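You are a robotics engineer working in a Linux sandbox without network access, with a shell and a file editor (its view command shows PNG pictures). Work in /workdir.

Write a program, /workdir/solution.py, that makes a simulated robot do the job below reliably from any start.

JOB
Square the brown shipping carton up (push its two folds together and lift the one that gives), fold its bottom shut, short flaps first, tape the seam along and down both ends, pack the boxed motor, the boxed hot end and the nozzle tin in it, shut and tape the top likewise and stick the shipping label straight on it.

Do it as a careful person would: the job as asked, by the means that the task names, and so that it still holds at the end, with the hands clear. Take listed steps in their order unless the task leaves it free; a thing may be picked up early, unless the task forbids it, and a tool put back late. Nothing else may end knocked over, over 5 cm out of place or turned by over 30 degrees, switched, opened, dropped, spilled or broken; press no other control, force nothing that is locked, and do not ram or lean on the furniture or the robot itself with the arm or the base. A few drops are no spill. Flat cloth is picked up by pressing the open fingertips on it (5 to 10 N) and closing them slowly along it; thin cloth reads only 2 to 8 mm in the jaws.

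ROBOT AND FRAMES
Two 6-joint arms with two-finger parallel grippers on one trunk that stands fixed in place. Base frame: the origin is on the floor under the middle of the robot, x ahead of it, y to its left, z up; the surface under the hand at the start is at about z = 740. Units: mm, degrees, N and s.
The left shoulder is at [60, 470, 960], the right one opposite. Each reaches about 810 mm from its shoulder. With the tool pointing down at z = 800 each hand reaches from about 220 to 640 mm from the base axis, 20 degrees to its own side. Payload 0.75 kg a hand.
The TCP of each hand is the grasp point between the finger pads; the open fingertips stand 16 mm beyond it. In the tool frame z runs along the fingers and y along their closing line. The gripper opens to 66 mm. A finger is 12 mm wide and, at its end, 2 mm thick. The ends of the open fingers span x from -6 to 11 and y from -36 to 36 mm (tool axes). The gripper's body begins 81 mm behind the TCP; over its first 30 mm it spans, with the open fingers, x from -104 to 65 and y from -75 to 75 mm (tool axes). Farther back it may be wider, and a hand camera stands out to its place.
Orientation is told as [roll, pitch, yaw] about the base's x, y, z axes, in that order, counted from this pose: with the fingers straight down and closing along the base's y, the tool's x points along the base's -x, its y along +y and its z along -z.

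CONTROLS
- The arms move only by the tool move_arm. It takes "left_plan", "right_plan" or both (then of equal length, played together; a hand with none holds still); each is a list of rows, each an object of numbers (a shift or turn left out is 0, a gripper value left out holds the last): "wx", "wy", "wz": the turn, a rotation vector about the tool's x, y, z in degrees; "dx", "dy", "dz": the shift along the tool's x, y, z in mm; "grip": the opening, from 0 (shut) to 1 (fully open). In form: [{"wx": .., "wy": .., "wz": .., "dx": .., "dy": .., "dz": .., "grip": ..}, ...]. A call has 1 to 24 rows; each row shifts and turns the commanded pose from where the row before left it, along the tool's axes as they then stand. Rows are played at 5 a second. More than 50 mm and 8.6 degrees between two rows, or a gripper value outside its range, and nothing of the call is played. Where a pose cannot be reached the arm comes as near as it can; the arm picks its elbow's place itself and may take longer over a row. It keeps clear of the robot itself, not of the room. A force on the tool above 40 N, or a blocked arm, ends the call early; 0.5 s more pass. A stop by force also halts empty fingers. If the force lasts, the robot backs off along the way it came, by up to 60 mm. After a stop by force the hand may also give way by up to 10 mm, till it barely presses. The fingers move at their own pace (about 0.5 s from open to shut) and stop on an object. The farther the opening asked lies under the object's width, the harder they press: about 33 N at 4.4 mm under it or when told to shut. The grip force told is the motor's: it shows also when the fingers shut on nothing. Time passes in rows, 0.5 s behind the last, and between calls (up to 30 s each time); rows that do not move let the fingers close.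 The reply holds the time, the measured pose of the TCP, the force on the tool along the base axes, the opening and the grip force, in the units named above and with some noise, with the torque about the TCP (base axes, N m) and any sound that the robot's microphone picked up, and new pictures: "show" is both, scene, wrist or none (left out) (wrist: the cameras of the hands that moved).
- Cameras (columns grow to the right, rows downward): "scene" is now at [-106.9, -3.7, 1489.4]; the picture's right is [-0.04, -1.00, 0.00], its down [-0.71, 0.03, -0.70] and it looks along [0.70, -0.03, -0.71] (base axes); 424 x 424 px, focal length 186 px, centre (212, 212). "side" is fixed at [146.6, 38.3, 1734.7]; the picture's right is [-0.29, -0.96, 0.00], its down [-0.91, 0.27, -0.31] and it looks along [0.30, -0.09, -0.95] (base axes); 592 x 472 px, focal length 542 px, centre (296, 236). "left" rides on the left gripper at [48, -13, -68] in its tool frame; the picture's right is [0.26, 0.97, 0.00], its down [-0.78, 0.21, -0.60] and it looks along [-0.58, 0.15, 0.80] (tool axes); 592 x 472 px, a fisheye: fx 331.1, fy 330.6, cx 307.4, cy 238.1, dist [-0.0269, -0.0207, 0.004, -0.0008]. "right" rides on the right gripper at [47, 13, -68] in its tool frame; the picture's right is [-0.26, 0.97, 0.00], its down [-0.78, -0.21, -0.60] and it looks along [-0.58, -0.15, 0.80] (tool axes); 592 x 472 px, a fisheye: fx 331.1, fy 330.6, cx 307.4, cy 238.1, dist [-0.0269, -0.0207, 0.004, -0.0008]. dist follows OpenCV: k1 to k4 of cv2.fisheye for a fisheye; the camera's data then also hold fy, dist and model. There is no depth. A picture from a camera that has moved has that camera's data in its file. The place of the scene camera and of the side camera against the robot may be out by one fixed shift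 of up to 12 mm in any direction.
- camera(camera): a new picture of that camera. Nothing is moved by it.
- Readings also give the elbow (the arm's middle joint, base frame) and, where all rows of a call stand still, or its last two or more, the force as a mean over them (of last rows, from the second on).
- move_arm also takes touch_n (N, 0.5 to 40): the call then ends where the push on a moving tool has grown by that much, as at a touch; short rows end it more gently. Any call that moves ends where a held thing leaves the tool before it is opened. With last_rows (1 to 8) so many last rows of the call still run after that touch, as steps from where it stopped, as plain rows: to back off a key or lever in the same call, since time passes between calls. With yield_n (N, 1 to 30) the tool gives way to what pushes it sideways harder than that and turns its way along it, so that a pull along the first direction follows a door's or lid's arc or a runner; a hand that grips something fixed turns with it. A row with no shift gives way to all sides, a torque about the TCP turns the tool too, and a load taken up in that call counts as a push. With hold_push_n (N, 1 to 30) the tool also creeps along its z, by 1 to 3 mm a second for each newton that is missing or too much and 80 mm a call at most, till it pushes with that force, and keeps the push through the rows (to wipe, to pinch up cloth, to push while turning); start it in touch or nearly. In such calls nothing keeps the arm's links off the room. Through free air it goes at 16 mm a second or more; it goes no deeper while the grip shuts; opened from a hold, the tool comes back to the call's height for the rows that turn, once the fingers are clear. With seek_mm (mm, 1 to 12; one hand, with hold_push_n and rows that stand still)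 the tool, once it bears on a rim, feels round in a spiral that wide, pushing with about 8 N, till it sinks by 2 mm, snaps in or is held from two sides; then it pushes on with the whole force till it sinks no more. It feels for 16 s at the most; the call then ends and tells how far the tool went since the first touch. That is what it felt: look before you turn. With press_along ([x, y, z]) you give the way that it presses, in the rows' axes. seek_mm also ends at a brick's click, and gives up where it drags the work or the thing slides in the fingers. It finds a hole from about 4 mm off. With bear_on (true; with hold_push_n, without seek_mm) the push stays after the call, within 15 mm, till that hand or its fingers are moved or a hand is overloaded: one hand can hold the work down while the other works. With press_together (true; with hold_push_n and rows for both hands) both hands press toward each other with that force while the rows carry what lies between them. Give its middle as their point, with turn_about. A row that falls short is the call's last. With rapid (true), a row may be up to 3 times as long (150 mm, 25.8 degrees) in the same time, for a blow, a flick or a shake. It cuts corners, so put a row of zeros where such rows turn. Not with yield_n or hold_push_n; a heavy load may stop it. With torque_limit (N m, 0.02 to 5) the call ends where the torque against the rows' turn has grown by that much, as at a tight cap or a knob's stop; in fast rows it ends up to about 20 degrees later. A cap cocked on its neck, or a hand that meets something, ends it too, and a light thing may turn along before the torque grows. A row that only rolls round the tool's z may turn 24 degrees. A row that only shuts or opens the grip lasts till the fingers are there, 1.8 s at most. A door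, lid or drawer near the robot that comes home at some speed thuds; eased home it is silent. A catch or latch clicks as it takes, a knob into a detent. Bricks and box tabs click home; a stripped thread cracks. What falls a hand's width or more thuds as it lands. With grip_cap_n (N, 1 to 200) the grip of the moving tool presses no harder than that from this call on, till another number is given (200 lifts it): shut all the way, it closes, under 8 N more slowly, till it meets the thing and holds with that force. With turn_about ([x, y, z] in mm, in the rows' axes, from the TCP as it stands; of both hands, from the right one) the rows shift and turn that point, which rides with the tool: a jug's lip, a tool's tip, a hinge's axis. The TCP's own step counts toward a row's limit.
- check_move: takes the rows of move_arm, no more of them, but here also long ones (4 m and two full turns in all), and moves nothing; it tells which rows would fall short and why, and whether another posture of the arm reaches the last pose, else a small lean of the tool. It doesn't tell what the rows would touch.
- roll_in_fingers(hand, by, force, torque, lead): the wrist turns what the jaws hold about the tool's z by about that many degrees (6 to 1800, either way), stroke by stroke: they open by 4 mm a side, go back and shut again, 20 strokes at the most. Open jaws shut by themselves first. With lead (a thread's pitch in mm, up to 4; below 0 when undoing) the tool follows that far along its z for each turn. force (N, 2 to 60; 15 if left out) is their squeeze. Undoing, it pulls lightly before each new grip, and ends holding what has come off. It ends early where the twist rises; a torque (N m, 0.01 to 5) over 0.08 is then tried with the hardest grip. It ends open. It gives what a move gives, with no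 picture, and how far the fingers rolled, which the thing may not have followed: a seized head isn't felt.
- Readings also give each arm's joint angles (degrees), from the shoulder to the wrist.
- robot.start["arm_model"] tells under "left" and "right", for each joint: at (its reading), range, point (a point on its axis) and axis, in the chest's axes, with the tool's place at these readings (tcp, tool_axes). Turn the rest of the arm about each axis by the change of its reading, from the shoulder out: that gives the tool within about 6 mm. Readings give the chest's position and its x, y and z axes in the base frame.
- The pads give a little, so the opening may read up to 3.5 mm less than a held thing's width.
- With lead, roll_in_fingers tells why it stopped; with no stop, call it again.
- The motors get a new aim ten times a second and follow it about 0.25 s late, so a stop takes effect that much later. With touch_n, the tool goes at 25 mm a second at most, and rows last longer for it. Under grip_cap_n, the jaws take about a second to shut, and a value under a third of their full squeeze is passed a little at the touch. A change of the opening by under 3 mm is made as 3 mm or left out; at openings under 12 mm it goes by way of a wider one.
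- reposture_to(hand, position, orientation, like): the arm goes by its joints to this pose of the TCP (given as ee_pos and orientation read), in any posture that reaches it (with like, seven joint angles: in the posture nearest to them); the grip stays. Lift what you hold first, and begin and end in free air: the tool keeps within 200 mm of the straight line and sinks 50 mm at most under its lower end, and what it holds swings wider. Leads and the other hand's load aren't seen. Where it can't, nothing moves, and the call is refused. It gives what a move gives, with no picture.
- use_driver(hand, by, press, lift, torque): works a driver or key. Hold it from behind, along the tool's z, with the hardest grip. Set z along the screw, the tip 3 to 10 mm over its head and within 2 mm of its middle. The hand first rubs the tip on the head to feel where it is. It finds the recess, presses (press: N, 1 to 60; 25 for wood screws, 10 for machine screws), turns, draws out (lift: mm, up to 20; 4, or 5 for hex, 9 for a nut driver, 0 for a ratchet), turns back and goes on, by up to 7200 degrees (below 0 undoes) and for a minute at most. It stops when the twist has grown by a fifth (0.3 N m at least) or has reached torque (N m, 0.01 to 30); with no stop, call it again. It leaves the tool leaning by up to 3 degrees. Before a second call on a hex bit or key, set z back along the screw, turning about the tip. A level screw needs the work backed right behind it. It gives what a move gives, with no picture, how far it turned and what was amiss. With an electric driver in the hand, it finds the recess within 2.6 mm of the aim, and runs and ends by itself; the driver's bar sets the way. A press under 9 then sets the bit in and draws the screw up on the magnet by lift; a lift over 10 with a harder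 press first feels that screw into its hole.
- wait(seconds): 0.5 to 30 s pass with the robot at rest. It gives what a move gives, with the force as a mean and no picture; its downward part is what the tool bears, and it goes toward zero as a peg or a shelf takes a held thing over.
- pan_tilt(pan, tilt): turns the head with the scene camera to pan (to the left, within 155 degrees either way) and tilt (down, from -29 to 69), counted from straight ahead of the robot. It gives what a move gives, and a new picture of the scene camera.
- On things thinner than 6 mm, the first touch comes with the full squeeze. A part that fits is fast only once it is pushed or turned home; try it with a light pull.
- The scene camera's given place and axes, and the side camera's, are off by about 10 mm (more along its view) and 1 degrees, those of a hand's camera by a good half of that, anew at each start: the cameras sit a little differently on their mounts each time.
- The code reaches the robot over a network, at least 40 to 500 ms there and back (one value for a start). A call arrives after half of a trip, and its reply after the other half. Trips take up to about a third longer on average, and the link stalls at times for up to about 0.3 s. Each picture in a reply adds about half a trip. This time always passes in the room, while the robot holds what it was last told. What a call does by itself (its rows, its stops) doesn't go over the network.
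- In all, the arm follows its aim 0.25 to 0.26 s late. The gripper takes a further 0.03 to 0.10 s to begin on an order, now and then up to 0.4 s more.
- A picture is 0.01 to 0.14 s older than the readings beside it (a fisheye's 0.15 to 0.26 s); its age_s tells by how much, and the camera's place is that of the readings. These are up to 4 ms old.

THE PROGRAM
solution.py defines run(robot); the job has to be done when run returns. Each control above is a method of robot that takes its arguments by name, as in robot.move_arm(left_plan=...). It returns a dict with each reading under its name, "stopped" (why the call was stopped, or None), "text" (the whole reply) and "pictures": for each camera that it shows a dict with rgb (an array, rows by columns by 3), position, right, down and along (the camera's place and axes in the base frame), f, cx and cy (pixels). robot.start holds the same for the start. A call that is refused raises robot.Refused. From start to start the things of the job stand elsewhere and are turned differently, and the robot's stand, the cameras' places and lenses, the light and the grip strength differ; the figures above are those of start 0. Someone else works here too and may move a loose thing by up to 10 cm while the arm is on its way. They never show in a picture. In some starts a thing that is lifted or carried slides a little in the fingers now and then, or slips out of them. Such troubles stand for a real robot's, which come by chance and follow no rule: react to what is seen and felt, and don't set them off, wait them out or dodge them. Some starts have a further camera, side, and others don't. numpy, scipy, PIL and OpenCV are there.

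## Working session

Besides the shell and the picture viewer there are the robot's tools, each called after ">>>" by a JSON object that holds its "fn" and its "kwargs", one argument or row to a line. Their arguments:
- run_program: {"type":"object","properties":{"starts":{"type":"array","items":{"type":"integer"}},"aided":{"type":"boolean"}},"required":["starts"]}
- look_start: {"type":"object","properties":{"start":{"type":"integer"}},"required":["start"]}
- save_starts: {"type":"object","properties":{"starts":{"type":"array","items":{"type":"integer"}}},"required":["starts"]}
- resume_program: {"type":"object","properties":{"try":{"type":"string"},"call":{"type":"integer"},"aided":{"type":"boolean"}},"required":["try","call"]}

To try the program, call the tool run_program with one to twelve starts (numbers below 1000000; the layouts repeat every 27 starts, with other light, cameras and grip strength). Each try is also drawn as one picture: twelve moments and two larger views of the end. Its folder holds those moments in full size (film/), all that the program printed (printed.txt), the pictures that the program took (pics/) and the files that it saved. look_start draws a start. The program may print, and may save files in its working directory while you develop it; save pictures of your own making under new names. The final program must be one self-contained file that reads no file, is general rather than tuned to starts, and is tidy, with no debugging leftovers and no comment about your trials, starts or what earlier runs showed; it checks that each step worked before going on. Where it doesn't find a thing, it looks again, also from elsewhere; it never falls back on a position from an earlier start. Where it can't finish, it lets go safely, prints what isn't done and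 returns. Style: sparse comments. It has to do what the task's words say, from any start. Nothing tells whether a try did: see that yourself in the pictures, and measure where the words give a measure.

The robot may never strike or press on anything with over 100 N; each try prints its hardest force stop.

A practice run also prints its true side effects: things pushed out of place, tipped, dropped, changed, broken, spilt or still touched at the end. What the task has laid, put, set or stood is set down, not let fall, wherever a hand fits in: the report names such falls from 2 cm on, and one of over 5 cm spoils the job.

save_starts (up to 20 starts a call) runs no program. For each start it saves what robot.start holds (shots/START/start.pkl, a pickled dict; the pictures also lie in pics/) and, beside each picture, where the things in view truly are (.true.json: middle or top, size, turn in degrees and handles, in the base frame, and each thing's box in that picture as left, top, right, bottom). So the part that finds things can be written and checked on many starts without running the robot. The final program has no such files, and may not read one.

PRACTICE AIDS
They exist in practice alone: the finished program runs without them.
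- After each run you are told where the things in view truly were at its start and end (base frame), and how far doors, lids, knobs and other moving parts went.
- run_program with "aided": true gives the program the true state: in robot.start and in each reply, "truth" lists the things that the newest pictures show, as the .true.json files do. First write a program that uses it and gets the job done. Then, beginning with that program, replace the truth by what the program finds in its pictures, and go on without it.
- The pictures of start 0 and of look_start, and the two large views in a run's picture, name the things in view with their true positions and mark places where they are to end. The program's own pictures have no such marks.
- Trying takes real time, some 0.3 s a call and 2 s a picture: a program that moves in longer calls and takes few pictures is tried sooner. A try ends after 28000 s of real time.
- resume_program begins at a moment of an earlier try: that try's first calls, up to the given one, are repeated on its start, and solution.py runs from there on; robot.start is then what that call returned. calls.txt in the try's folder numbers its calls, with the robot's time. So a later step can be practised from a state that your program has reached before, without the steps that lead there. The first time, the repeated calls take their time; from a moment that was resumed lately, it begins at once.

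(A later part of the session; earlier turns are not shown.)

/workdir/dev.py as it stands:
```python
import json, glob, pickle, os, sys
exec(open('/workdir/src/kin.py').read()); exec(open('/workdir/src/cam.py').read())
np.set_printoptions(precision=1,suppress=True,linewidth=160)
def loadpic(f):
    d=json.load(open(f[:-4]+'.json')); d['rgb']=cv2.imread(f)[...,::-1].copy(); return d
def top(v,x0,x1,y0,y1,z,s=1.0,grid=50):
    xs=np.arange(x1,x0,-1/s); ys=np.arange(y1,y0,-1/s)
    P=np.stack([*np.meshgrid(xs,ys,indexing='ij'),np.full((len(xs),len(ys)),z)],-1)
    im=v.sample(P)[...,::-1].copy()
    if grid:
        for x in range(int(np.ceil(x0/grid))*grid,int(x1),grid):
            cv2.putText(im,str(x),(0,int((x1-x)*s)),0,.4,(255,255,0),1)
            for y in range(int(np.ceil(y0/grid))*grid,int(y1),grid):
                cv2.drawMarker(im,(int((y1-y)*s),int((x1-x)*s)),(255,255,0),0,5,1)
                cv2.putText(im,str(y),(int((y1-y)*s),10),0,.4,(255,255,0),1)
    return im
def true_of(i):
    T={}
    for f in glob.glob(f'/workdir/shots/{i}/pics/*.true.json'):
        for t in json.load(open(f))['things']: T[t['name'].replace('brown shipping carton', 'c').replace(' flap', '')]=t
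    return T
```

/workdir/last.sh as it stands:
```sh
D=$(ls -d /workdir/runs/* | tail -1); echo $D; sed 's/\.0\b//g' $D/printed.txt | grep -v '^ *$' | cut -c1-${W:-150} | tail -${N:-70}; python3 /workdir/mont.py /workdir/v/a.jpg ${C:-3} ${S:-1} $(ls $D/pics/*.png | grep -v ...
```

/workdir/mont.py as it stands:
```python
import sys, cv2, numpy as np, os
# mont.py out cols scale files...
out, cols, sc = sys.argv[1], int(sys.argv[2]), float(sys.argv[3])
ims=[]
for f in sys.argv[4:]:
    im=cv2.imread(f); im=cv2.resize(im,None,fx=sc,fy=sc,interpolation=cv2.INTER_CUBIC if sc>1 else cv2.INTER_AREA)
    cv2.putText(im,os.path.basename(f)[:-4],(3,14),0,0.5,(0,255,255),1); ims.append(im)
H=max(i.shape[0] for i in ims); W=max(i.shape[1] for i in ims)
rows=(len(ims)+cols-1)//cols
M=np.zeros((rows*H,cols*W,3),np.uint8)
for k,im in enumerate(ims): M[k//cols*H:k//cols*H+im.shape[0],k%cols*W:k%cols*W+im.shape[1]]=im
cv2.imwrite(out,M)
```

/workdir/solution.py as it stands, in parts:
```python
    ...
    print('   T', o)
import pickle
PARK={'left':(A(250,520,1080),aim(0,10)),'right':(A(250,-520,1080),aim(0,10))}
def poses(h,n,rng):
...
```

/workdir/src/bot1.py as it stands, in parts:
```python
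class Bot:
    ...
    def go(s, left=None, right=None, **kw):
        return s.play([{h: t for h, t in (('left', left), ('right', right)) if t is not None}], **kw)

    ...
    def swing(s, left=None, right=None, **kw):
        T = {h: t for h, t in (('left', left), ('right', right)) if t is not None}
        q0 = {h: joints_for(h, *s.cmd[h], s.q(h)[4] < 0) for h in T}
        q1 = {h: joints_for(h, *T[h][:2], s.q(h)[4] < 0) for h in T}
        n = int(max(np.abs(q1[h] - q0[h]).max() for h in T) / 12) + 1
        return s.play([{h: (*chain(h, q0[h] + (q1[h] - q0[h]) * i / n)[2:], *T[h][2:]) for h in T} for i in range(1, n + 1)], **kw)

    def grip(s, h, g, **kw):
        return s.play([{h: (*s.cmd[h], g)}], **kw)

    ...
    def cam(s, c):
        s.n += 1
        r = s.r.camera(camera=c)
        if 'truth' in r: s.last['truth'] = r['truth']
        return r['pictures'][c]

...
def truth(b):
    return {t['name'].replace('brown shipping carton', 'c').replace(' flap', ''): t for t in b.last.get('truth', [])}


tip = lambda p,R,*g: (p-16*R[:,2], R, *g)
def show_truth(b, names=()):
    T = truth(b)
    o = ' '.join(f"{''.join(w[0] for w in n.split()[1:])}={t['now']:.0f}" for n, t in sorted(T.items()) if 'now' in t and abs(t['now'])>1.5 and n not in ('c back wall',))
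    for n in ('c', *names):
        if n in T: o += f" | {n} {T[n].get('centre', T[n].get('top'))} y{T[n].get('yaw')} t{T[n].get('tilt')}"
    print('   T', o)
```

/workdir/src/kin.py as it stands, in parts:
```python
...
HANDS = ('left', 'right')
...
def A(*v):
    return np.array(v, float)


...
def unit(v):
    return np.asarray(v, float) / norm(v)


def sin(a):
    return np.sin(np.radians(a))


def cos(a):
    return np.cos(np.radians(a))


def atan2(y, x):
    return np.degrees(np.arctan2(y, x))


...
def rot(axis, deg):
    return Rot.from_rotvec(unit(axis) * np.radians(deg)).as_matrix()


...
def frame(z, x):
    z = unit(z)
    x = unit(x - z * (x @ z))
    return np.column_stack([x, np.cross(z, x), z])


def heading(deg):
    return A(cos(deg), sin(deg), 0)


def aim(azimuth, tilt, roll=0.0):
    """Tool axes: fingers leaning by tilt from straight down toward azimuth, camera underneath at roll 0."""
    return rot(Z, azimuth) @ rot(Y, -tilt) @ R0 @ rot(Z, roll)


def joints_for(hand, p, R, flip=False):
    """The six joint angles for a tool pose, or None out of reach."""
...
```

```bash
cd /workdir && python3 -c "
exec(open('dev.py').read())
T=true_of(0)
for k,t in T.items(): print(k,{a:b for a,b in t.items() if a not in('name','box')})
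"; ls runs/007_start0 runs/007_start0/film; cat runs/007_start0/printed.txt | grep -v '^ *$' | cut -c1-150| tail -60
```

```text
c {'centre': [442.0, 99.0, 742.0], 'size': [220.0, 101.0, 4.0], 'yaw': -83.0, 'tilt': 0, 'foot_top_z': [740.0, 743.0]}
boxed motor {'centre': [524.0, 314.0, 775.0], 'size': [72.0, 50.0, 42.0], 'yaw': -95.0, 'tilt': 0, 'foot_top_z': [754.0, 796.0]}
c inside {'top': [398.0, 94.0, 818.0], 'size': [208.0, 138.0], 'yaw': -83.0}
boxed hot end {'centre': [433.0, 330.0, 769.0], 'size': [96.0, 48.0, 30.0], 'yaw': -104.0, 'tilt': 0, 'foot_top_z': [754.0, 784.0]}
nozzle tin {'centre': [344.0, 342.0, 766.0], 'size': [53.0, 53.0, 24.0], 'yaw': -100.0, 'tilt': 0, 'foot_top_z': [754.0, 778.0]}
shipping label {'centre': [396.0, -428.0, 829.0], 'size': [76.0, 114.0, 0.0], 'yaw': -93.0, 'tilt': 0, 'foot_top_z': [828.0, 830.0]}
c back bottom {'centre': [373.0, -61.0, 751.0], 'handles': [[348.0, -100.0, 751.0]], 'moves': 'turns', 'axis': [0.13, -0.99, 0.0], 'pivot': [411.0, -56.0, 751.0], 'now': 0.0, 'shut_open': [90.0, 0.0]}
c back wall {'centre': [461.0, -50.0, 751.0], 'moves': 'turns', 'axis': [-0.99, -0.13, 0.0], 'pivot': [475.0, -159.0, 749.0], 'now': 178.0, 'shut_open': [90.0, 0.0]}
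c front bottom {'centre': [354.0, 88.0, 742.0], 'handles': [[320.0, 120.0, 742.0]], 'moves': 'turns', 'axis': [-0.13, 0.99, 0.0], 'pivot': [392.0, 93.0, 742.0], 'now': 0.0, 'shut_open': [90.0, 0.0]}
c left bottom {'centre': [354.0, 123.0, 748.0], 'handles': [[327.0, 96.0, 749.0]], 'moves': 'turns', 'axis': [0.13, -0.99, 0.03], 'pivot': [392.0, 128.0, 748.0], 'now': 0.0, 'shut_open': [90.0, 0.0]}
c back top {'centre': [550.0, -38.0, 751.0], 'handles': [[579.0, -34.0, 751.0]], 'moves': 'turns', 'axis': [-0.13, 0.99, 0.0], 'pivot': [512.0, -43.0, 751.0], 'now': 0.0, 'shut_open': [90.0, 0.0]}
red tape gun {'centre': [466.0, -283.0, 783.0], 'size': [307.0, 125.0, 58.0], 'yaw': -1.0, 'tilt': 0, 'foot_top_z': [754.0, 812.0], 'handles': [[372.0, -298.0, 783.0]]}
order board {'centre': [435.0, 330.0, 747.0], 'size': [150.0, 280.0, 14.0], 'yaw': -100.0, 'tilt': 0, 'foot_top_z': [740.0, 754.0]}
c left wall {'centre': [438.0, 134.0, 748.0], 'moves': 'turns', 'axis': [-0.99, -0.13, 0.0], 'pivot': [448.0, 60.0, 749.0], 'now': 2.0, 'shut_open': [90.0, 0.0]}
c front top {'centre': [531.0, 110.0, 742.0], 'handles': [[560.0, 114.0, 742.0]], 'moves': 'turns', 'axis': [0.13, -0.99, 0.0], 'pivot': [493.0, 106.0, 742.0], 'now': 0.0, 'shut_open': [90.0, 0.0]}
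c left top {'centre': [522.0, 145.0, 748.0], 'handles': [[552.0, 149.0, 748.0]], 'moves': 'turns', 'axis': [-0.13, 0.99, -0.03], 'pivot': [484.0, 140.0, 748.0], 'now': 0.0, 'shut_open': [90.0, 0.0]}
runs/007_start0:
calls.txt
film
film.png
pics
printed.txt
solution.py

runs/007_start0/film:
00_0s.png
01_6s.png
02_11s.png
03_17s.png
04_17s.png
05_20s.png
06_25s.png
07_26s.png
08_31s.png
09_37s.png
10_42s.png
11_42s.png
   T bb=0 bt=0 bw=178 fb=0 ft=0 lb=0 lt=0 lw=2 | c [445.0, 107.0, 742.0] y-85.0 t0 | c inside [401.0, 103.0, 819.0] y-85.0 tNone
#4 7.1 l at[444 219 760] e[14 24 3][1 -0 1] F[-7 14 8] q[28 35 102 19 36 -68] w66.1
#4 7.1 r at[482 -167 767] e[10 -20 -2][-0 -0 -1] F[-10 -13 5] q[27 44 85 32 47 -91] w66.1
   T bb=0 bt=0 bw=178 fb=0 ft=0 lb=0 lt=0 lw=2 | c [448.0, 105.0, 742.0] y-86.0 t0 | c inside [404.0, 102.0, 819.0] y-86.0 tNone
#5 8.5 l at[443 216 760] e[13 21 3][1 -0 1] F[-7 12 7] q[29 35 102 19 36 -68] w66.1
#5 8.5 r at[481 -169 778] e[9 -26 -17][-1 1 -0] F[1 -9 -7] q[27 42 84 30 49 -89] w66.1
   T bb=0 bt=-0 bw=178 fb=0 ft=1 lb=0 lt=-0 lw=2 | c [447.0, 102.0, 746.0] y-86.0 t2 | c inside [403.0, 101.0, 823.0] y-86.0 tNone
#6 9.6 l at[443 216 760] e[13 21 3][1 -1 1] F[-6 12 8] q[29 35 102 19 36 -68] w66.1
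#6 9.6 r at[483 -168 798] e[12 -32 -17][-1 1 -1] F[1 -10 -6] q[27 40 84 29 52 -86] w66.1
   T bb=0 bt=-0 bw=178 fb=0 ft=1 lb=0 lt=-0 lw=2 | c [447.0, 102.0, 752.0] y-86.0 t5 | c inside [403.0, 105.0, 829.0] y-86.0 tNone
40   T bb=0 bt=-0 bw=142 fb=-0 ft=1 lb=0 lt=-0 lw=38 | c [429.0, 74.0, 745.0] y-87.0 t2 | c inside [384.0, 69.0, 822.0] y-87.0 tNone
60   T bb=0 bt=-0 bw=123 fb=-0 ft=1 lb=0 lt=-0 lw=57 | c [430.0, 60.0, 746.0] y-86.0 t2 | c inside [386.0, 54.0, 822.0] y-86.0 tNone
60   T bb=0 bt=-0 bw=106 fb=-0 ft=1 lb=0 lt=-0 lw=74 | c [424.0, 57.0, 775.0] y-86.0 t18 | c inside [381.0, 30.0, 848.0] y-86.0 tNone
70   T bb=0 bt=-0 bw=94 fb=1 ft=1 lb=0 lt=-0 lw=86 | c [416.0, 68.0, 827.0] y-75.0 t37 | c inside [366.0, 17.0, 879.0] y-75.0 tNone
90   T bb=0 bt=-0 bw=81 fb=1 ft=1 lb=0 lt=-0 lw=99 rb=-0 | c [412.0, 59.0, 825.0] y-77.0 t42 | c inside [367.0, 2.0, 877.0] y-77.0 tNone
110   T bb=0 bt=-0 bw=60 fb=1 ft=1 lb=0 lt=-0 lw=120 rb=-0 | c [407.0, 44.0, 826.0] y-79.0 t49 | c inside [369.0, -20.0, 875.0] y-79.0 tNone
125   T bb=0 bt=-0 bw=47 fb=1 ft=1 lb=0 lt=-0 lw=133 rb=-0 | c [409.0, 35.0, 830.0] y-83.0 t54 | c inside [373.0, -32.0, 875.0] y-83.0 tNone
#17 19.7 l at[426 122 906] e[6 7 6][-0 -1 1] F[-6 7 6] q[24 30 116 113 64 -149] w66.1
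#17 19.7 r at[448 -86 906] e[4 -6 5][0 -0 -0] F[-7 -8 5] q[25 40 95 96 70 -135] w65.8
110   T bb=0 bt=-0 bw=58 fb=1 ft=1 lb=0 lt=-0 lw=122 rb=-0 rw=122 | c [408.0, 38.0, 819.0] y-85.0 t45 | c inside [368.0, -19.0, 873.0] y-85.0 tNone
100   T bb=0 bt=-0 bw=68 fb=1 ft=1 lb=0 lt=-0 lw=112 rb=-0 rw=112 | c [406.0, 43.0, 816.0] y-83.0 t42 | c inside [366.0, -13.0, 872.0] y-83.0 tNone
90   T bb=0 bt=-0 bw=78 fb=1 ft=1 lb=0 lt=-0 lw=102 rb=-0 rw=102 | c [405.0, 52.0, 817.0] y-84.0 t40 | c inside [365.0, -1.0, 876.0] y-84.0 tNone
80   T bb=0 bt=-0 bw=93 ft=1 lb=0 lt=-0 lw=87 rb=-0 rw=87 | c [404.0, 50.0, 779.0] y-84.0 t20 | c inside [362.0, 19.0, 851.0] y-84.0 tNone
70   T bb=0 bt=0 bw=107 ft=1 lb=0 lt=-0 lw=73 rb=-0 rw=73 | c [403.0, 48.0, 742.0] y-83.0 t0 | c inside [359.0, 43.0, 818.0] y-83.0 tNone
60   T bb=0 bt=0 bw=108 ft=1 lb=0 lt=-0 lw=72 rb=-0 rw=72 | c [403.0, 48.0, 742.0] y-83.0 t0 | c inside [359.0, 43.0, 818.0] y-83.0 tNone
50   T bb=0 bt=0 bw=108 lb=0 lt=-0 lw=72 rb=-0 rw=72 | c [403.0, 48.0, 742.0] y-83.0 t0 | c inside [359.0, 43.0, 818.0] y-83.0 tNone
   T bb=0 bt=0 bw=108 ft=1 lb=0 lt=-0 lw=72 rb=-0 | c [403.0, 48.0, 742.0] y-83.0 t0 | c inside [359.0, 43.0, 818.0] y-83.0 tNone
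   T bb=0 bt=0 bw=108 ft=1 lb=0 lt=-0 lw=72 rb=-0 | c [403.0, 48.0, 742.0] y-83.0 t0 | c inside [359.0, 43.0, 818.0] y-83.0 tNone
   T bb=0 bt=0 bw=108 ft=1 lb=0 lt=-0 lw=72 rb=-0 | c [403.0, 48.0, 742.0] y-83.0 t0 | c inside [359.0, 43.0, 818.0] y-83.0 tNone
```

View /workdir/start0/pics/000_side.png

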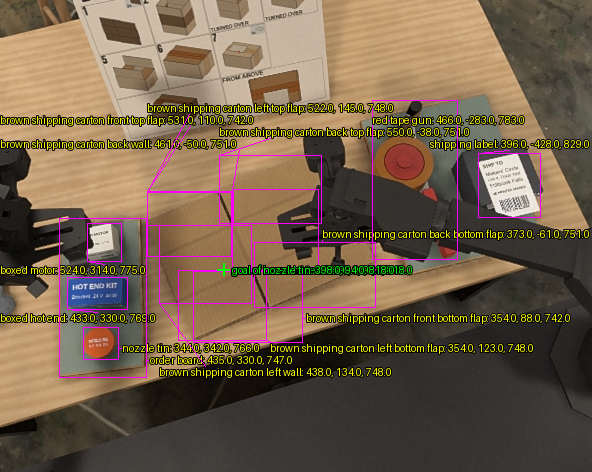

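View /workdir/runs/007_start0/film.png

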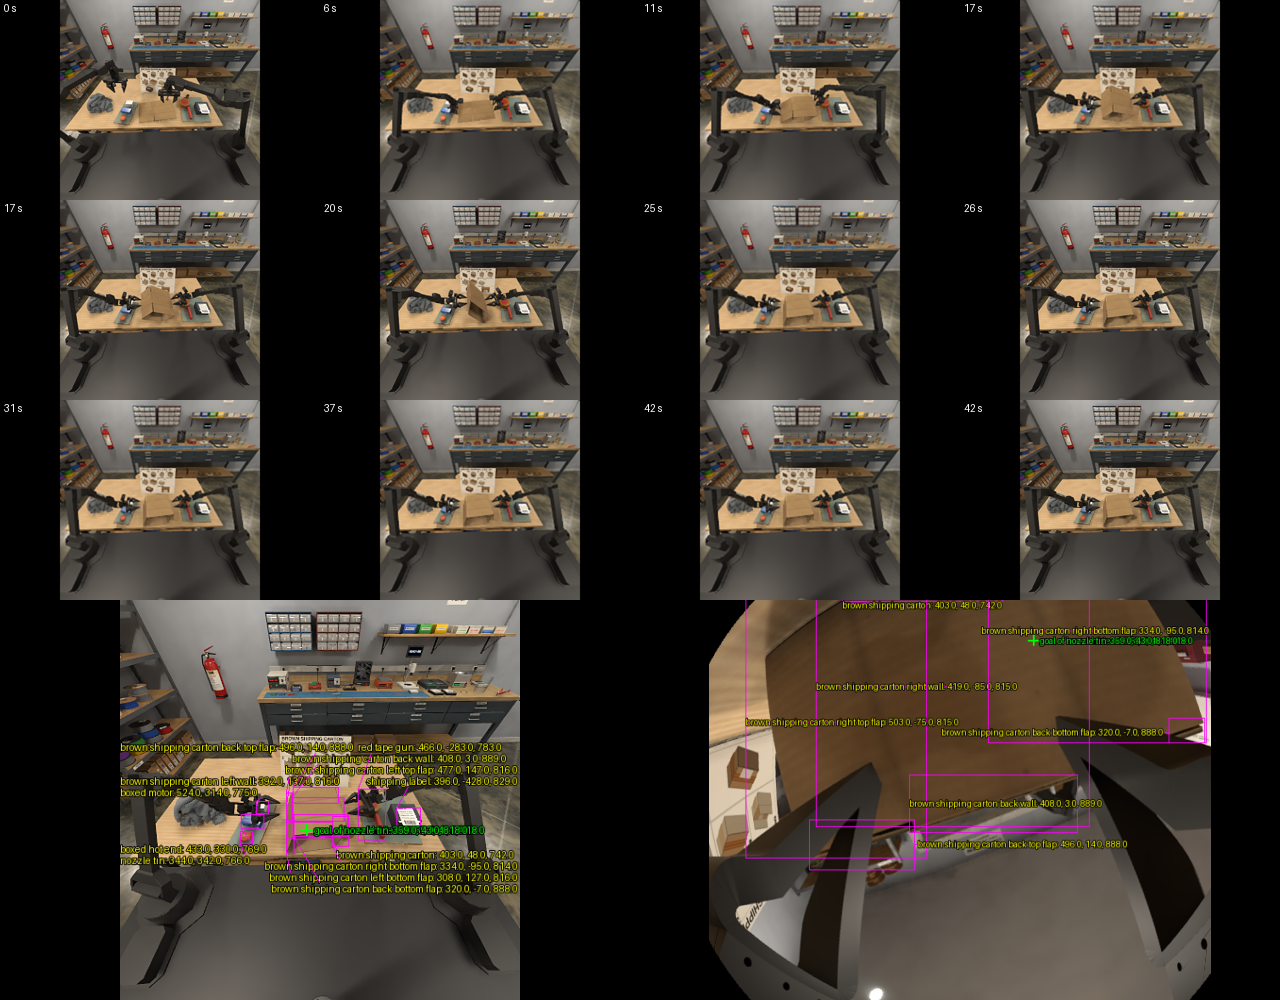

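```bash
cd /workdir && sed -n '/^def show_truth/,$p' runs/007_start0/solution.py | tail -n +8; cat runs/007_start0/calls.txt | cut -c1-100 | tail -15
```

```text
def run(robot):
    t0=time.time()
    b = Bot(robot); rep=b.report; b.report=lambda h:None
    T = truth(b); yaw = T['c inside']['yaw']
    u = heading(yaw); v = heading(yaw+90)
    c = A(*T['c inside']['top']) + 44.5*v; c[2]=740
    Lf = c - 110*u; piv = c + 110*u; Rf = piv + 150*u
    RL = aim(yaw, 15); RR = aim(yaw+180, 25)
    tip = lambda p,R: (p-16*R[:,2], R)
    b.go(left=tip(Lf-22*u+90*Z,RL), right=tip(Rf+22*u+110*Z,RR), step=45)
    b.go(left=tip(Lf-22*u+0*Z,RL), right=tip(Rf+22*u+6*Z,RR))
    b.go(left=tip(Lf+8*u+0*Z,RL), right=tip(Rf-8*u+7*Z,RR),step=8); show_truth(b)
    b.report=rep
    b.go(left=tip(Lf+18*u+2*Z,RL), right=tip(Rf-18*u+14*Z,RR),step=8); show_truth(b)
    b.go(left=tip(Lf+18*u+2*Z,RL), right=tip(Rf-22*u+40*Z,RR),step=8); show_truth(b)
    b.go(left=tip(Lf+18*u+2*Z,RL), right=tip(Rf-30*u+60*Z,RR),step=8); show_truth(b)
    b.report=lambda h:None
    mid = Lf+190*u-20*v
    def st(a,sq=8):
        D=np.sqrt(220**2+150**2+2*220*150*cos(a)); ph=atan2(150*sin(a),220+150*cos(a))
        return D-2*sq, ph
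    def hold(a,k,sq=8,z=0):
        D,ph=st(a,sq); ph*=1-k
        d=u*cos(ph)+Z*sin(ph)
        RL=aim(yaw,35+45*k); RR=aim(yaw+180,25+55*k)
        m=mid+Z*(z+8+(1-k)*D/2*sin(ph)+k*150)
        b.go(left=tip(m-d*D/2,RL),right=tip(m+d*D/2,RR),step=12,turn=4); print(a,end=''); show_truth(b)
    hold(40,0); hold(60,0); hold(60,.5); hold(70,1)
    b.cam('scene'); b.cam('left')
    for a in (90,110,125): hold(a,1)
    b.cam('scene'); b.cam('side')
    rep(HANDS)
    for a in (110,100,90,80,70,60,50): hold(a,1,z=-25)
    b.cam('scene')
    for i in range(3):
        b.last=robot.wait(seconds=5); show_truth(b)
    print(' '*1500)
14 18.8 s move_arm
15 19.7 s move_arm
16 19.8 s camera
17 19.9 s camera
18 21.1 s move_arm
19 21.9 s move_arm
20 22.6 s move_arm
21 23.4 s move_arm
22 24.1 s move_arm
23 24.9 s move_arm
24 25.6 s move_arm
25 25.7 s camera
26 31.2 s wait
27 36.8 s wait
28 42.4 s wait
```

```bash
cd /workdir && python3 - <<'E'
s=open('src/bot1.py').read()
s=s.replace("""        s.n = 0

""","""        s.n = 0
        if RESUME:
            st = pickle.load(open(f'/workdir/runs/{RESUME[0]}/mark_{RESUME[1]}.pkl','rb'))
            s.cmd = st['cmd']; s.n = st['n']; s.T = st['T']; s.last = st['last']; s.extra = st.get('extra')
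        else: s.T = {}

    def mark(s, name, extra=None):
        truth(s)
        print('MARK', name, s.n)
        pickle.dump(dict(cmd=s.cmd, n=s.n, T=s.T, extra=extra, last={k:v for k,v in s.last.items() if k!='pictures'}), open(f'mark_{s.n}.pkl','wb'))

    def wait(s, t):
        s.n += 1
        s.last = s.r.wait(seconds=t)

""",1)
s=s.replace("""    return {t['name'].replace('brown shipping carton', 'c').replace(' flap', ''): t for t in b.last.get('truth', [])}
""","""    b.new = {t['name'].replace('brown shipping carton', 'c').replace(' flap', ''): t for t in b.last.get('truth', [])}
    b.T.update(b.new)
    return b.new
""")
s="import pickle\n"+s
s+='''

def carton(b):
    """centre, l (left->right wall), w (front->back), h (bottom->top), angle"""
    T = truth(b)
    a = next(T[n]['now'] if n!='c back wall' else 180-T[n]['now'] for n in ('c left wall','c right wall','c back wall') if n in T)
    h = -unit(next(T[n]['axis'] for n in ('c left wall','c back wall') if n in T))
    l = unit(next(k*A(*T[n]['axis']) for n,k in (('c front top',1),('c back bottom',1),('c front bottom',-1),('c back top',-1)) if n in T))
    w = np.cross(l,h)
    c = A(*T['c']['centre']) + 73.5*(l*cos(a)+w*sin(a))
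    return c,l,w,h,a
'''
open('src/bot1.py','w').write(s)
E
cat > build.sh <<'E'
cd /workdir; (cat src/kin.py src/cam.py; echo "RESUME=${1:-None}"; cat src/bot1.py src/exp.py) > solution.py; python3 -m py_compile solution.py
E
cat > src/exp.py <<'E'
def square(b):
    T = truth(b); yaw = T['c inside']['yaw']
    u = heading(yaw); v = heading(yaw+90)
    c = A(*T['c inside']['top']) + 44.5*v; c[2]=740
    Lf = c - 110*u; piv = c + 110*u; Rf = piv + 150*u
    RL = aim(yaw, 15); RR = aim(yaw+180, 25)
    b.go(left=tip(Lf-22*u+90*Z,RL), right=tip(Rf+22*u+110*Z,RR), step=45)
    b.go(left=tip(Lf-22*u+0*Z,RL), right=tip(Rf+22*u+6*Z,RR))
    b.go(left=tip(Lf+8*u+0*Z,RL), right=tip(Rf-8*u+7*Z,RR),step=8)
    b.go(left=tip(Lf+18*u+2*Z,RL), right=tip(Rf-18*u+14*Z,RR),step=8)
    b.go(left=tip(Lf+18*u+2*Z,RL), right=tip(Rf-22*u+40*Z,RR),step=8)
    b.go(left=tip(Lf+18*u+2*Z,RL), right=tip(Rf-30*u+60*Z,RR),step=8); show_truth(b)
    mid = Lf+190*u-20*v
    def st(a,sq=8):
        D=np.sqrt(220**2+150**2+2*220*150*cos(a)); ph=atan2(150*sin(a),220+150*cos(a))
        return D-2*sq, ph
    def hold(a,k,sq=8,z=0,roll=0,dyaw=0):
        D,ph=st(a,sq); ph*=1-k
        W=rot(Z,dyaw)@rot(-u,roll)
        d=W@(u*cos(ph)+Z*sin(ph))
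        RL=W@aim(yaw,35+45*k); RR=W@aim(yaw+180,25+55*k)
        m=mid+Z*(z+8+(1-k)*D/2*sin(ph)+k*150)
        b.go(left=tip(m-d*D/2,RL),right=tip(m+d*D/2,RR),step=12,turn=4); print(a,end=''); show_truth(b)
    hold(40,0); hold(60,0); hold(60,.5); hold(70,1)
    hold(100,1,z=50)
    hold(100,1,z=50,roll=45)
    hold(100,1,z=50,roll=90)
    b.cam('scene'); b.mark('rolled'); print(carton(b))
    hold(100,1,z=-25,roll=90)
    hold(125,1,z=-30,roll=90)
    hold(90,1,z=-30,roll=90)
    hold(40,1,z=-30,roll=90)
def run(robot):
    np.set_printoptions(precision=2,suppress=True)
    b = Bot(robot); rep=b.report; b.report=lambda h:None
    square(b); rep(HANDS)
    b.cam('scene'); b.cam('side'); b.mark('stood'); print(carton(b))
E
sh build.sh
```

```text
(no output)
```

>>> {"fn": "run_program", "kwargs": {
  "starts": [0],
  "aided": true
}}

```text
start 0: the program ran to its end; ended at 31 s after 20 calls; force stops 2, the hardest at 40 N; side effects: carton left top is still touched; carton back top is still touched; ct gun is still touched; carton right top is still touched; carton front top is still touched; picture: runs/015_start0/film.png
truly, at the start (base frame, mm): brown shipping carton middle [442.0, 99.0, 742.0], turned -83.0 degrees; boxed motor middle [524.0, 314.0, 775.0], turned -95.0 degrees; brown shipping carton inside top [398.0, 94.0, 818.0], turned -83.0 degrees; boxed hot end middle [433.0, 330.0, 769.0], turned -104.0 degrees; nozzle tin middle [344.0, 342.0, 766.0], turned -100.0 degrees; shipping label middle [396.0, -428.0, 829.0], turned -93.0 degrees; brown shipping carton back bottom flap middle [373.0, -61.0, 751.0], turned to 0.0 degrees (shut 90.0, open 0.0); brown shipping carton back wall middle [461.0, -50.0, 751.0], turned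 to 178.0 degrees (shut 90.0, open 0.0); brown shipping carton front bottom flap middle [354.0, 88.0, 742.0], turned to 0.0 degrees (shut 90.0, open 0.0); brown shipping carton left bottom flap middle [354.0, 123.0, 748.0], turned to 0.0 degrees (shut 90.0, open 0.0); brown shipping carton back top flap middle [550.0, -38.0, 751.0], turned to 0.0 degrees (shut 90.0, open 0.0); red tape gun middle [466.0, -283.0, 783.0], turned -1.0 degrees; order board middle [435.0, 330.0, 747.0], turned -100.0 degrees; brown shipping carton left wall middle [438.0, 134.0, 748.0], turned to 2.0 degrees (shut 90.0, open 0.0); brown shipping carton front top flap middle [531.0, 110.0, 742.0], turned to 0.0 degrees (shut 90.0, open 0.0); brown shipping carton left top flap middle [522.0, 145.0, 748.0], turned to 0.0 degrees (shut 90.0, open 0.0)
truly, at the end (base frame, mm): brown shipping carton middle [356.0, 82.0, 795.0], turned -85.0 degrees; boxed motor middle [524.0, 314.0, 775.0], turned -95.0 degrees; brown shipping carton inside top [315.0, 49.0, 867.0], turned -85.0 degrees; boxed hot end middle [433.0, 330.0, 769.0], turned -104.0 degrees; nozzle tin middle [344.0, 342.0, 766.0], turned -100.0 degrees; shipping label middle [396.0, -428.0, 829.0], turned -93.0 degrees; brown shipping carton left top flap middle [438.0, 134.0, 887.0], turned to -4.8 degrees (shut 90.0, open 0.0); brown shipping carton left wall middle [353.0, 124.0, 886.0], turned to 59.6 degrees (shut 90.0, open 0.0); brown shipping carton right top flap middle [455.0, -74.0, 796.0], turned to -3.1 degrees (shut 90.0, open 0.0); brown shipping carton back top flap middle [457.0, -31.0, 889.0], turned to -2.2 degrees (shut 90.0, open 0.0); brown shipping carton right wall middle [371.0, -81.0, 799.0], turned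 to 59.6 degrees (shut 90.0, open 0.0); brown shipping carton back wall middle [368.0, -38.0, 889.0], turned to 120.4 degrees (shut 90.0, open 0.0); brown shipping carton front top flap middle [444.0, 90.0, 793.0], turned to -0.8 degrees (shut 90.0, open 0.0); brown shipping carton left bottom flap middle [269.0, 117.0, 887.0], turned to 0.0 degrees (shut 90.0, open 0.0); red tape gun middle [466.0, -280.0, 785.0], turned -1.0 degrees; brown shipping carton right bottom flap middle [286.0, -88.0, 800.0], turned to -0.0 degrees (shut 90.0, open 0.0)
truly, parts that move: brown shipping carton back bottom flap turns from 90 (shut) to 0 (open) degrees: 0 at the start, 0 to 0 on the way, 0 at the end; brown shipping carton back wall turns from 90 (shut) to 0 (open) degrees: 178 at the start, 69 to 178 on the way, 120.4 at the end; brown shipping carton front bottom flap turns from 90 (shut) to 0 (open) degrees: 0 at the start, 0 to 1.4 on the way, 1.4 at the end; brown shipping carton left bottom flap turns from 90 (shut) to 0 (open) degrees: 0 at the start, 0 to 0 on the way, 0 at the end; brown shipping carton back top flap turns from 90 (shut) to 0 (open) degrees: 0 at the start, -3.8 to 0 on the way, -2.2 at the end; brown shipping carton left wall turns from 90 (shut) to 0 (open) degrees: 2 at the start, 2 to 111 on the way, 59.6 at the end; brown shipping carton front top flap turns from 90 (shut) to 0 (open) degrees: 0 at the start, -0.8 to 4.1 on the way, -0.8 at the end; brown shipping carton left top flap turns from 90 (shut) to 0 (open) degrees: 0 at the start, -7.9 to 0 on the way, -4.8 at the end
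   T lw=2 | c [446.0, 102.0, 752.0] y-86.0 t5
40   T lw=37 | c [431.0, 76.0, 744.0] y-86.0 t1
60   T lw=57 | c [431.0, 59.0, 745.0] y-86.0 t2
60   T lw=74 | c [424.0, 57.0, 775.0] y-86.0 t17
70   T lw=85 | c [417.0, 68.0, 826.0] y-75.0 t37
100   T lw=109 | c [431.0, 58.0, 854.0] y-66.0 t49
100   T lw=111 | c [409.0, 52.0, 843.0] y-71.0 t47
100   T lw=102 | c [356.0, 57.0, 848.0] y-89.0 t43
MARK rolled 14
(array([360.4 ,  18.74, 910.6 ]), array([ 0.01, -0.73, -0.69]), array([ 0.06, -0.69,  0.73]), array([ 1.  ,  0.05, -0.04]), 101.9)
STOP stopped in row 7 (right hand): the force on the tool passed its limit at 40 N (the readings are from after the stop); the commanded pose is now the measured one stopped in row 7 (right hand): the force on the tool passed its limit at 40 N (the readings are from after the stop); the commanded pose is now the measured one
100   T bt=-4 ft=4 lt=-7 lw=84 rw=84 | c [368.0, 70.0, 816.0] y-96.0 t33
STOP stopped in row 6 (right hand): the force on the tool passed its limit at 40 N (the readings are from after the stop); the commanded pose is now the measured one stopped in row 6 (right hand): the force on the tool passed its limit at 40 N (the readings are from after the stop); the commanded pose is now the measured one
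125   T bt=-2 ft=3 lt=-8 lw=93 rw=93 | c [380.0, 70.0, 822.0] y-99.0 t35
90   T bt=-2 lt=-3 lw=77 rw=77 | c [374.0, 66.0, 795.0] y-87.0 t29
40   T bt=-2 lt=-5 lw=60 rw=60 | c [356.0, 82.0, 795.0] y-85.0 t23
#18 31.3 l at[409 194 864] e[-3 -5 -4][0 -0 -0] F[6 -2 -5] q[12 43 113 98 86 -67] w66.1
#18 31.3 r at[460 -147 889] e[3 16 21][3 -6 -0] F[13 12 14] q[16 51 86 90 92 -53] w58.6
MARK stood 20
(array([361.72,  23.76, 839.47]), array([ 0.08, -0.92, -0.38]), array([ 0.04, -0.38,  0.92]), array([ 1.  ,  0.09, -0.01]), 59.6)
```

```bash
cd /workdir && ls runs/015_start0/film && python3 -c "
import cv2,glob,numpy as np
fs=sorted(glob.glob('runs/015_start0/film/*.png'))
print(cv2.imread(fs[0]).shape)
ims=[cv2.resize(cv2.imread(f)[150:290,120:300],None,fx=2.5,fy=2.5,interpolation=cv2.INTER_CUBIC) for f in fs[3:12]]
cv2.imwrite('v/a.jpg',np.vstack([np.hstack(ims[i:i+3]) for i in (0,3,6)]))"
```

```text
00_0s.png
01_6s.png
02_6s.png
03_11s.png
04_17s.png
05_24s.png
06_24s.png
07_24s.png
08_30s.png
09_31s.png
10_31s.png
11_31s.png
(400, 640, 3)
```

View /workdir/v/a.jpg

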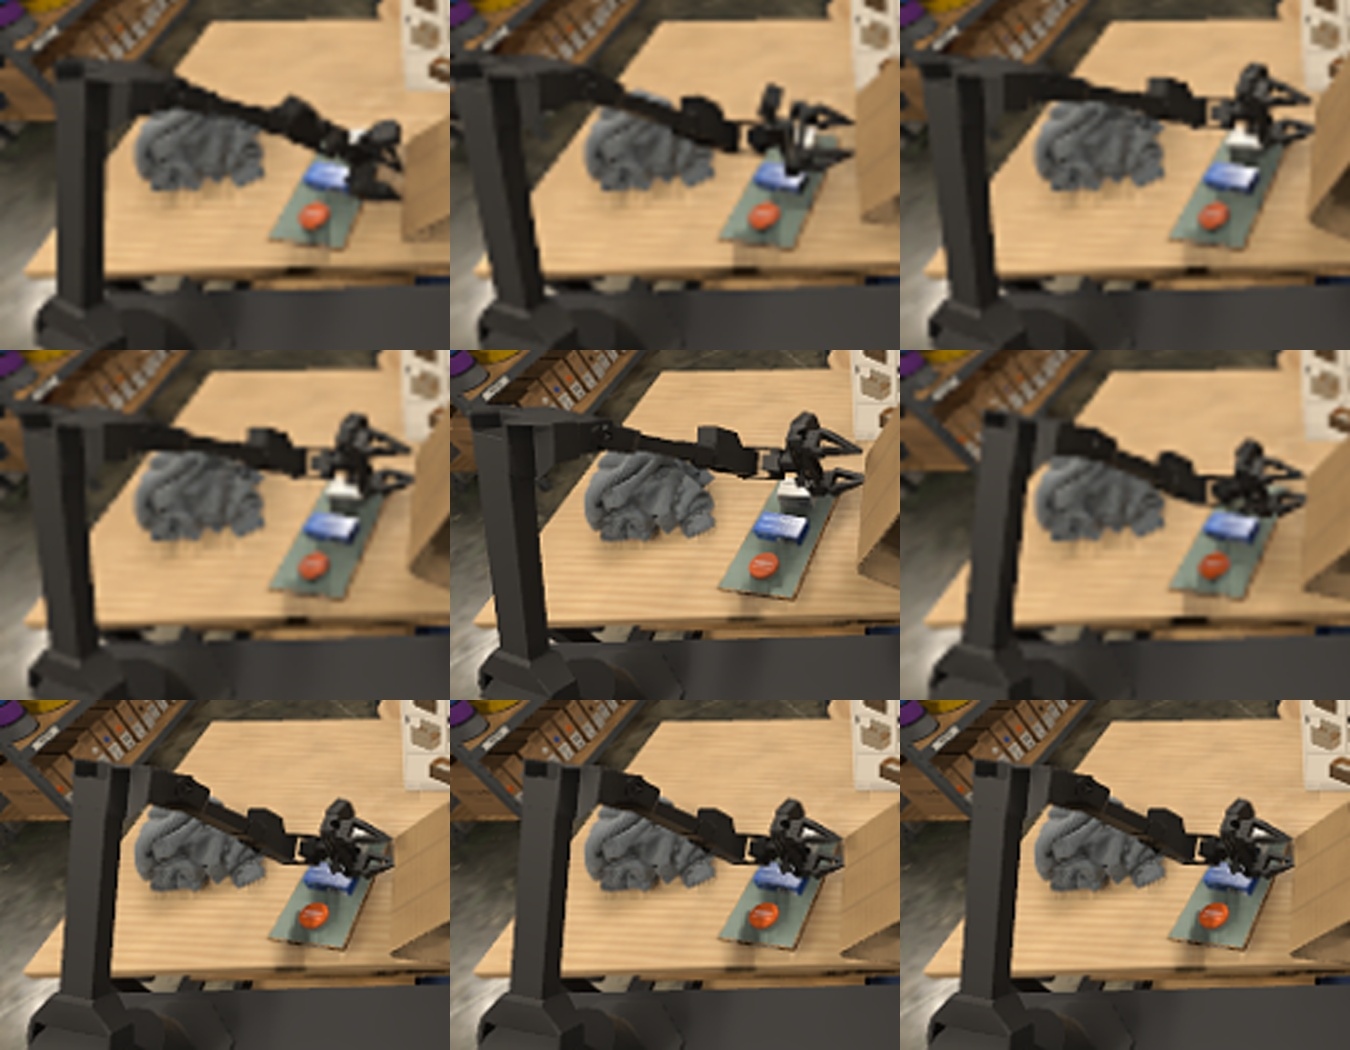

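```bash
cd /workdir
python3 - <<'E'
s=open('/workdir/src/exp.py').read()
s=s[:s.index("    hold(40,0); hold(60,0)")]
s+='''    hold(40,0); hold(60,0); hold(80,0); hold(95,0); b.cam('scene'); hold(70,0); hold(50,0)
    b.go(left=(b.cmd['left'][0]-20*u+160*Z,b.cmd['left'][1]), right=(b.cmd['right'][0]+40*u+60*Z,b.cmd['right'][1])); show_truth(b)
PARK={'left':(A(300,420,1060),aim(0,10)),'right':(A(300,-420,1060),aim(0,10))}
def run(robot):
    np.set_printoptions(precision=2,suppress=True)
    b = Bot(robot); rep=b.report; b.report=lambda h:None
    square(b); b.report=rep
    b.swing(right=PARK['right'],step=45)
    b.cam('side'); b.mark('open'); print(carton(b))
    c,l,w,h,a=carton(b); T=truth(b)
    f=A(*T['c back bottom']['centre'])
    z=unit(h*cos(55)+l*sin(55)); R=frame(z,np.cross(z,Z))
    p=f-45*l-10*h+4*Z
    b.swing(left=(p-70*z+60*Z,R))
    b.go(left=(p-70*z,R)); b.go(left=(p,R)); b.cam('left')
    b.grip('left',0); show_truth(b)
    b.go(left=(p+120*Z+30*h,R)); show_truth(b)
    W=rot(-l,90)
    b.go(left=(p+170*Z+60*h,rot(-l,45)@R)); show_truth(b)
    b.go(left=(p+170*Z+120*h,W@R)); show_truth(b); b.cam('scene')
    p2=p+120*h; p2[2]=740+176+47
    b.go(left=(p2,W@R),step=10); show_truth(b)
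    b.grip('left',1); show_truth(b)
    b.go(left=(p2-90*W@z,W@R)); show_truth(b)
    b.cam('scene'); b.cam('side'); b.mark('stood'); print(carton(b))
'''
open('/workdir/src/exp.py','w').write(s)
E
sh build.sh; python3 -c "
exec(open('dev.py').read())
z=heading(7-55)
for x in (np.cross(z,Z),-np.cross(z,Z)):
  R=frame(z,x); print(x,joints_for('left',A(330,40,870),R),joints_for('left',A(450,40,963),rot(Y,90)@R))
"
```

```text
[-0.7 -0.7  0. ] [  64.2   38.2  126.2 -163.3   75.   -94.4] [35.8 28.9 80.  50.8 51.1 99.6]
[ 0.7  0.7 -0. ] [  64.2   38.2  126.2 -163.3   75.    85.6] [ 35.8  28.9  80.   50.8  51.1 -80.4]
```

>>> {"fn": "run_program", "kwargs": {
  "starts": [0],
  "aided": true
}}

```text
start 0: the program ran to its end; ended at 42 s after 31 calls; force stops 0; side effects: none; picture: runs/016_start0/film.png
truly, at the start (base frame, mm): brown shipping carton middle [442.0, 99.0, 742.0], turned -83.0 degrees; boxed motor middle [524.0, 314.0, 775.0], turned -95.0 degrees; brown shipping carton inside top [398.0, 94.0, 818.0], turned -83.0 degrees; boxed hot end middle [433.0, 330.0, 769.0], turned -104.0 degrees; nozzle tin middle [344.0, 342.0, 766.0], turned -100.0 degrees; shipping label middle [396.0, -428.0, 829.0], turned -93.0 degrees; brown shipping carton back bottom flap middle [373.0, -61.0, 751.0], turned to 0.0 degrees (shut 90.0, open 0.0); brown shipping carton back wall middle [461.0, -50.0, 751.0], turned to 178.0 degrees (shut 90.0, open 0.0); brown shipping carton front bottom flap middle [354.0, 88.0, 742.0], turned to 0.0 degrees (shut 90.0, open 0.0); brown shipping carton left bottom flap middle [354.0, 123.0, 748.0], turned to 0.0 degrees (shut 90.0, open 0.0); brown shipping carton back top flap middle [550.0, -38.0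, 751.0], turned to 0.0 degrees (shut 90.0, open 0.0); red tape gun middle [466.0, -283.0, 783.0], turned -1.0 degrees; order board middle [435.0, 330.0, 747.0], turned -100.0 degrees; brown shipping carton left wall middle [438.0, 134.0, 748.0], turned to 2.0 degrees (shut 90.0, open 0.0); brown shipping carton front top flap middle [531.0, 110.0, 742.0], turned to 0.0 degrees (shut 90.0, open 0.0); brown shipping carton left top flap middle [522.0, 145.0, 748.0], turned to 0.0 degrees (shut 90.0, open 0.0)
truly, at the end (base frame, mm): brown shipping carton middle [447.0, 59.0, 742.0], turned -86.0 degrees; boxed motor middle [524.0, 314.0, 775.0], turned -95.0 degrees; brown shipping carton inside top [402.0, 55.0, 818.0], turned -86.0 degrees; boxed hot end middle [433.0, 330.0, 769.0], turned -104.0 degrees; nozzle tin middle [344.0, 342.0, 766.0], turned -100.0 degrees; shipping label middle [396.0, -428.0, 829.0], turned -93.0 degrees; brown shipping carton back bottom flap middle [369.0, -83.0, 811.0], turned to 0.0 degrees (shut 90.0, open 0.0); brown shipping carton left bottom flap middle [359.0, 95.0, 778.0], turned to 0.4 degrees (shut 90.0, open 0.0); brown shipping carton back wall middle [457.0, -76.0, 811.0], turned to 154.2 degrees (shut 90.0, open 0.0); brown shipping carton left wall middle [444.0, 102.0, 778.0], turned to 25.8 degrees (shut 90.0, open 0.0); label feeder middle [422.0, -429.0, 791.0], turned -93.0 degrees; brown shipping carton front bottom flap middle [358.0, 52.0, 742.0], turned to 0.5 degrees (shut 90.0, open 0.0); brown shipping carton back top flap middle [546.0, -69.0, 811.0], turned to 0.0 degrees (shut 90.0, open 0.0); brown shipping carton left top flap middle [528.0, 108.0, 778.0], turned to -0.1 degrees (shut 90.0, open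 0.0); brown shipping carton right bottom flap middle [376.0, -126.0, 775.0], turned to -0.0 degrees (shut 90.0, open 0.0); brown shipping carton right wall middle [461.0, -119.0, 775.0], turned to 25.8 degrees (shut 90.0, open 0.0)
truly, parts that move: brown shipping carton back bottom flap turns from 90 (shut) to 0 (open) degrees: 0 at the start, 0 to 0 on the way, 0 at the end; brown shipping carton back wall turns from 90 (shut) to 0 (open) degrees: 178 at the start, 94.6 to 178 on the way, 154.2 at the end; brown shipping carton front bottom flap turns from 90 (shut) to 0 (open) degrees: 0 at the start, 0 to 0.5 on the way, 0.5 at the end; brown shipping carton left bottom flap turns from 90 (shut) to 0 (open) degrees: 0 at the start, 0 to 0.4 on the way, 0.4 at the end; brown shipping carton back top flap turns from 90 (shut) to 0 (open) degrees: 0 at the start, 0 to 0 on the way, 0 at the end; brown shipping carton left wall turns from 90 (shut) to 0 (open) degrees: 2 at the start, 2 to 85.4 on the way, 25.8 at the end; brown shipping carton front top flap turns from 90 (shut) to 0 (open) degrees: 0 at the start, 0 to 0.6 on the way, 0.6 at the end; brown shipping carton left top flap turns from 90 (shut) to 0 (open) degrees: 0 at the start, -0.1 to 0 on the way, -0.1 at the end
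   T lw=2 | c [447.0, 102.0, 752.0] y-86.0 t5
40   T lw=37 | c [429.0, 74.0, 745.0] y-86.0 t1
60   T lw=57 | c [430.0, 59.0, 746.0] y-86.0 t2
80   T lw=85 | c [433.0, 30.0, 747.0] y-86.0 t3
95   T lw=84 | c [438.0, 25.0, 745.0] y-89.0 t2
70   T lw=81 | c [429.0, 28.0, 744.0] y-86.0 t1
50   T lw=65 | c [430.0, 45.0, 742.0] y-86.0 t0
   T lw=32 | c [430.0, 67.0, 742.0] y-86.0 t0
#15 22.6 r at[302 -418 1062] e[2 2 2][1 0 0] F[6 1 4] q[13 -28 117 -1 81 13] w66.1
MARK open 16
(array([433.75,   4.44, 780.4 ]), array([ 0.06, -1.  ,  0.  ]), array([0., 0., 1.]), array([ 1.  ,  0.06, -0.  ]), 31.5)
#18 31.0 l at[298 33 893] e[5 0 5][-0 -0 1] F[0 -2 4] q[68 33 130 -162 74 -95] w66.1
#19 32.0 l at[297 34 861] e[4 1 33][0 -0 0] F[-1 5 6] q[68 39 128 -163 78 -94] w66.1
#20 33.2 l at[336 -20 862] e[0 1 34][-0 -0 0] F[-3 6 5] q[66 43 114 -165 68 -96] w66.1
#22 34.4 l at[338 -22 861] e[1 0 33][0 -0 -0] F[-2 3 2] q[65 43 113 -165 67 -96] w0.0
   T lw=26 | c [444.0, 58.0, 742.0] y-85.0 t0
#23 36.0 l at[368 -19 965] e[2 1 17][1 1 0] F[-1 0 -7] q[61 27 114 -167 50 -98] w0.0
   T lw=26 | c [447.0, 59.0, 742.0] y-86.0 t0
#24 37.5 l at[389 -18 1000] e[-7 0 2][1 -8 3] F[-14 -13 -3] q[57 18 104 -172 12 -66] w0.0
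   T lw=26 | c [447.0, 59.0, 742.0] y-86.0 t0
#25 38.3 l at[390 -19 1000] e[-67 -5 2][5 -51 3] F[-13 -12 -3] q[56 17 104 -171 10 -65] w0.0
   T lw=26 | c [447.0, 59.0, 742.0] y-86.0 t0
#27 39.5 l at[402 -16 1006] e[-54 -2 43][5 -52 4] F[-16 -2 4] q[55 18 102 -171 10 -65] w0.0
   T lw=26 | c [447.0, 59.0, 742.0] y-86.0 t0
#28 40.7 l at[402 -17 1007] e[-54 -3 44][4 -52 4] F[-14 -7 6] q[55 18 102 -172 10 -65] w66.1
   T lw=26 | c [447.0, 59.0, 742.0] y-86.0 t0
#29 41.8 l at[357 47 1032] e[-95 -12 17][4 -51 4] F[-12 -20 2] q[56 2 119 -170 11 -65] w66.1
   T lw=26 | c [447.0, 59.0, 742.0] y-86.0 t0
MARK stood 31
(array([452.28,  -6.96, 773.99]), array([ 0.08, -1.  ,  0.  ]), array([0., 0., 1.]), array([ 1.  ,  0.08, -0.  ]), 25.8)
```

```bash
cd /workdir && N=0 sh last.sh
```

```text
/workdir/runs/016_start0
```

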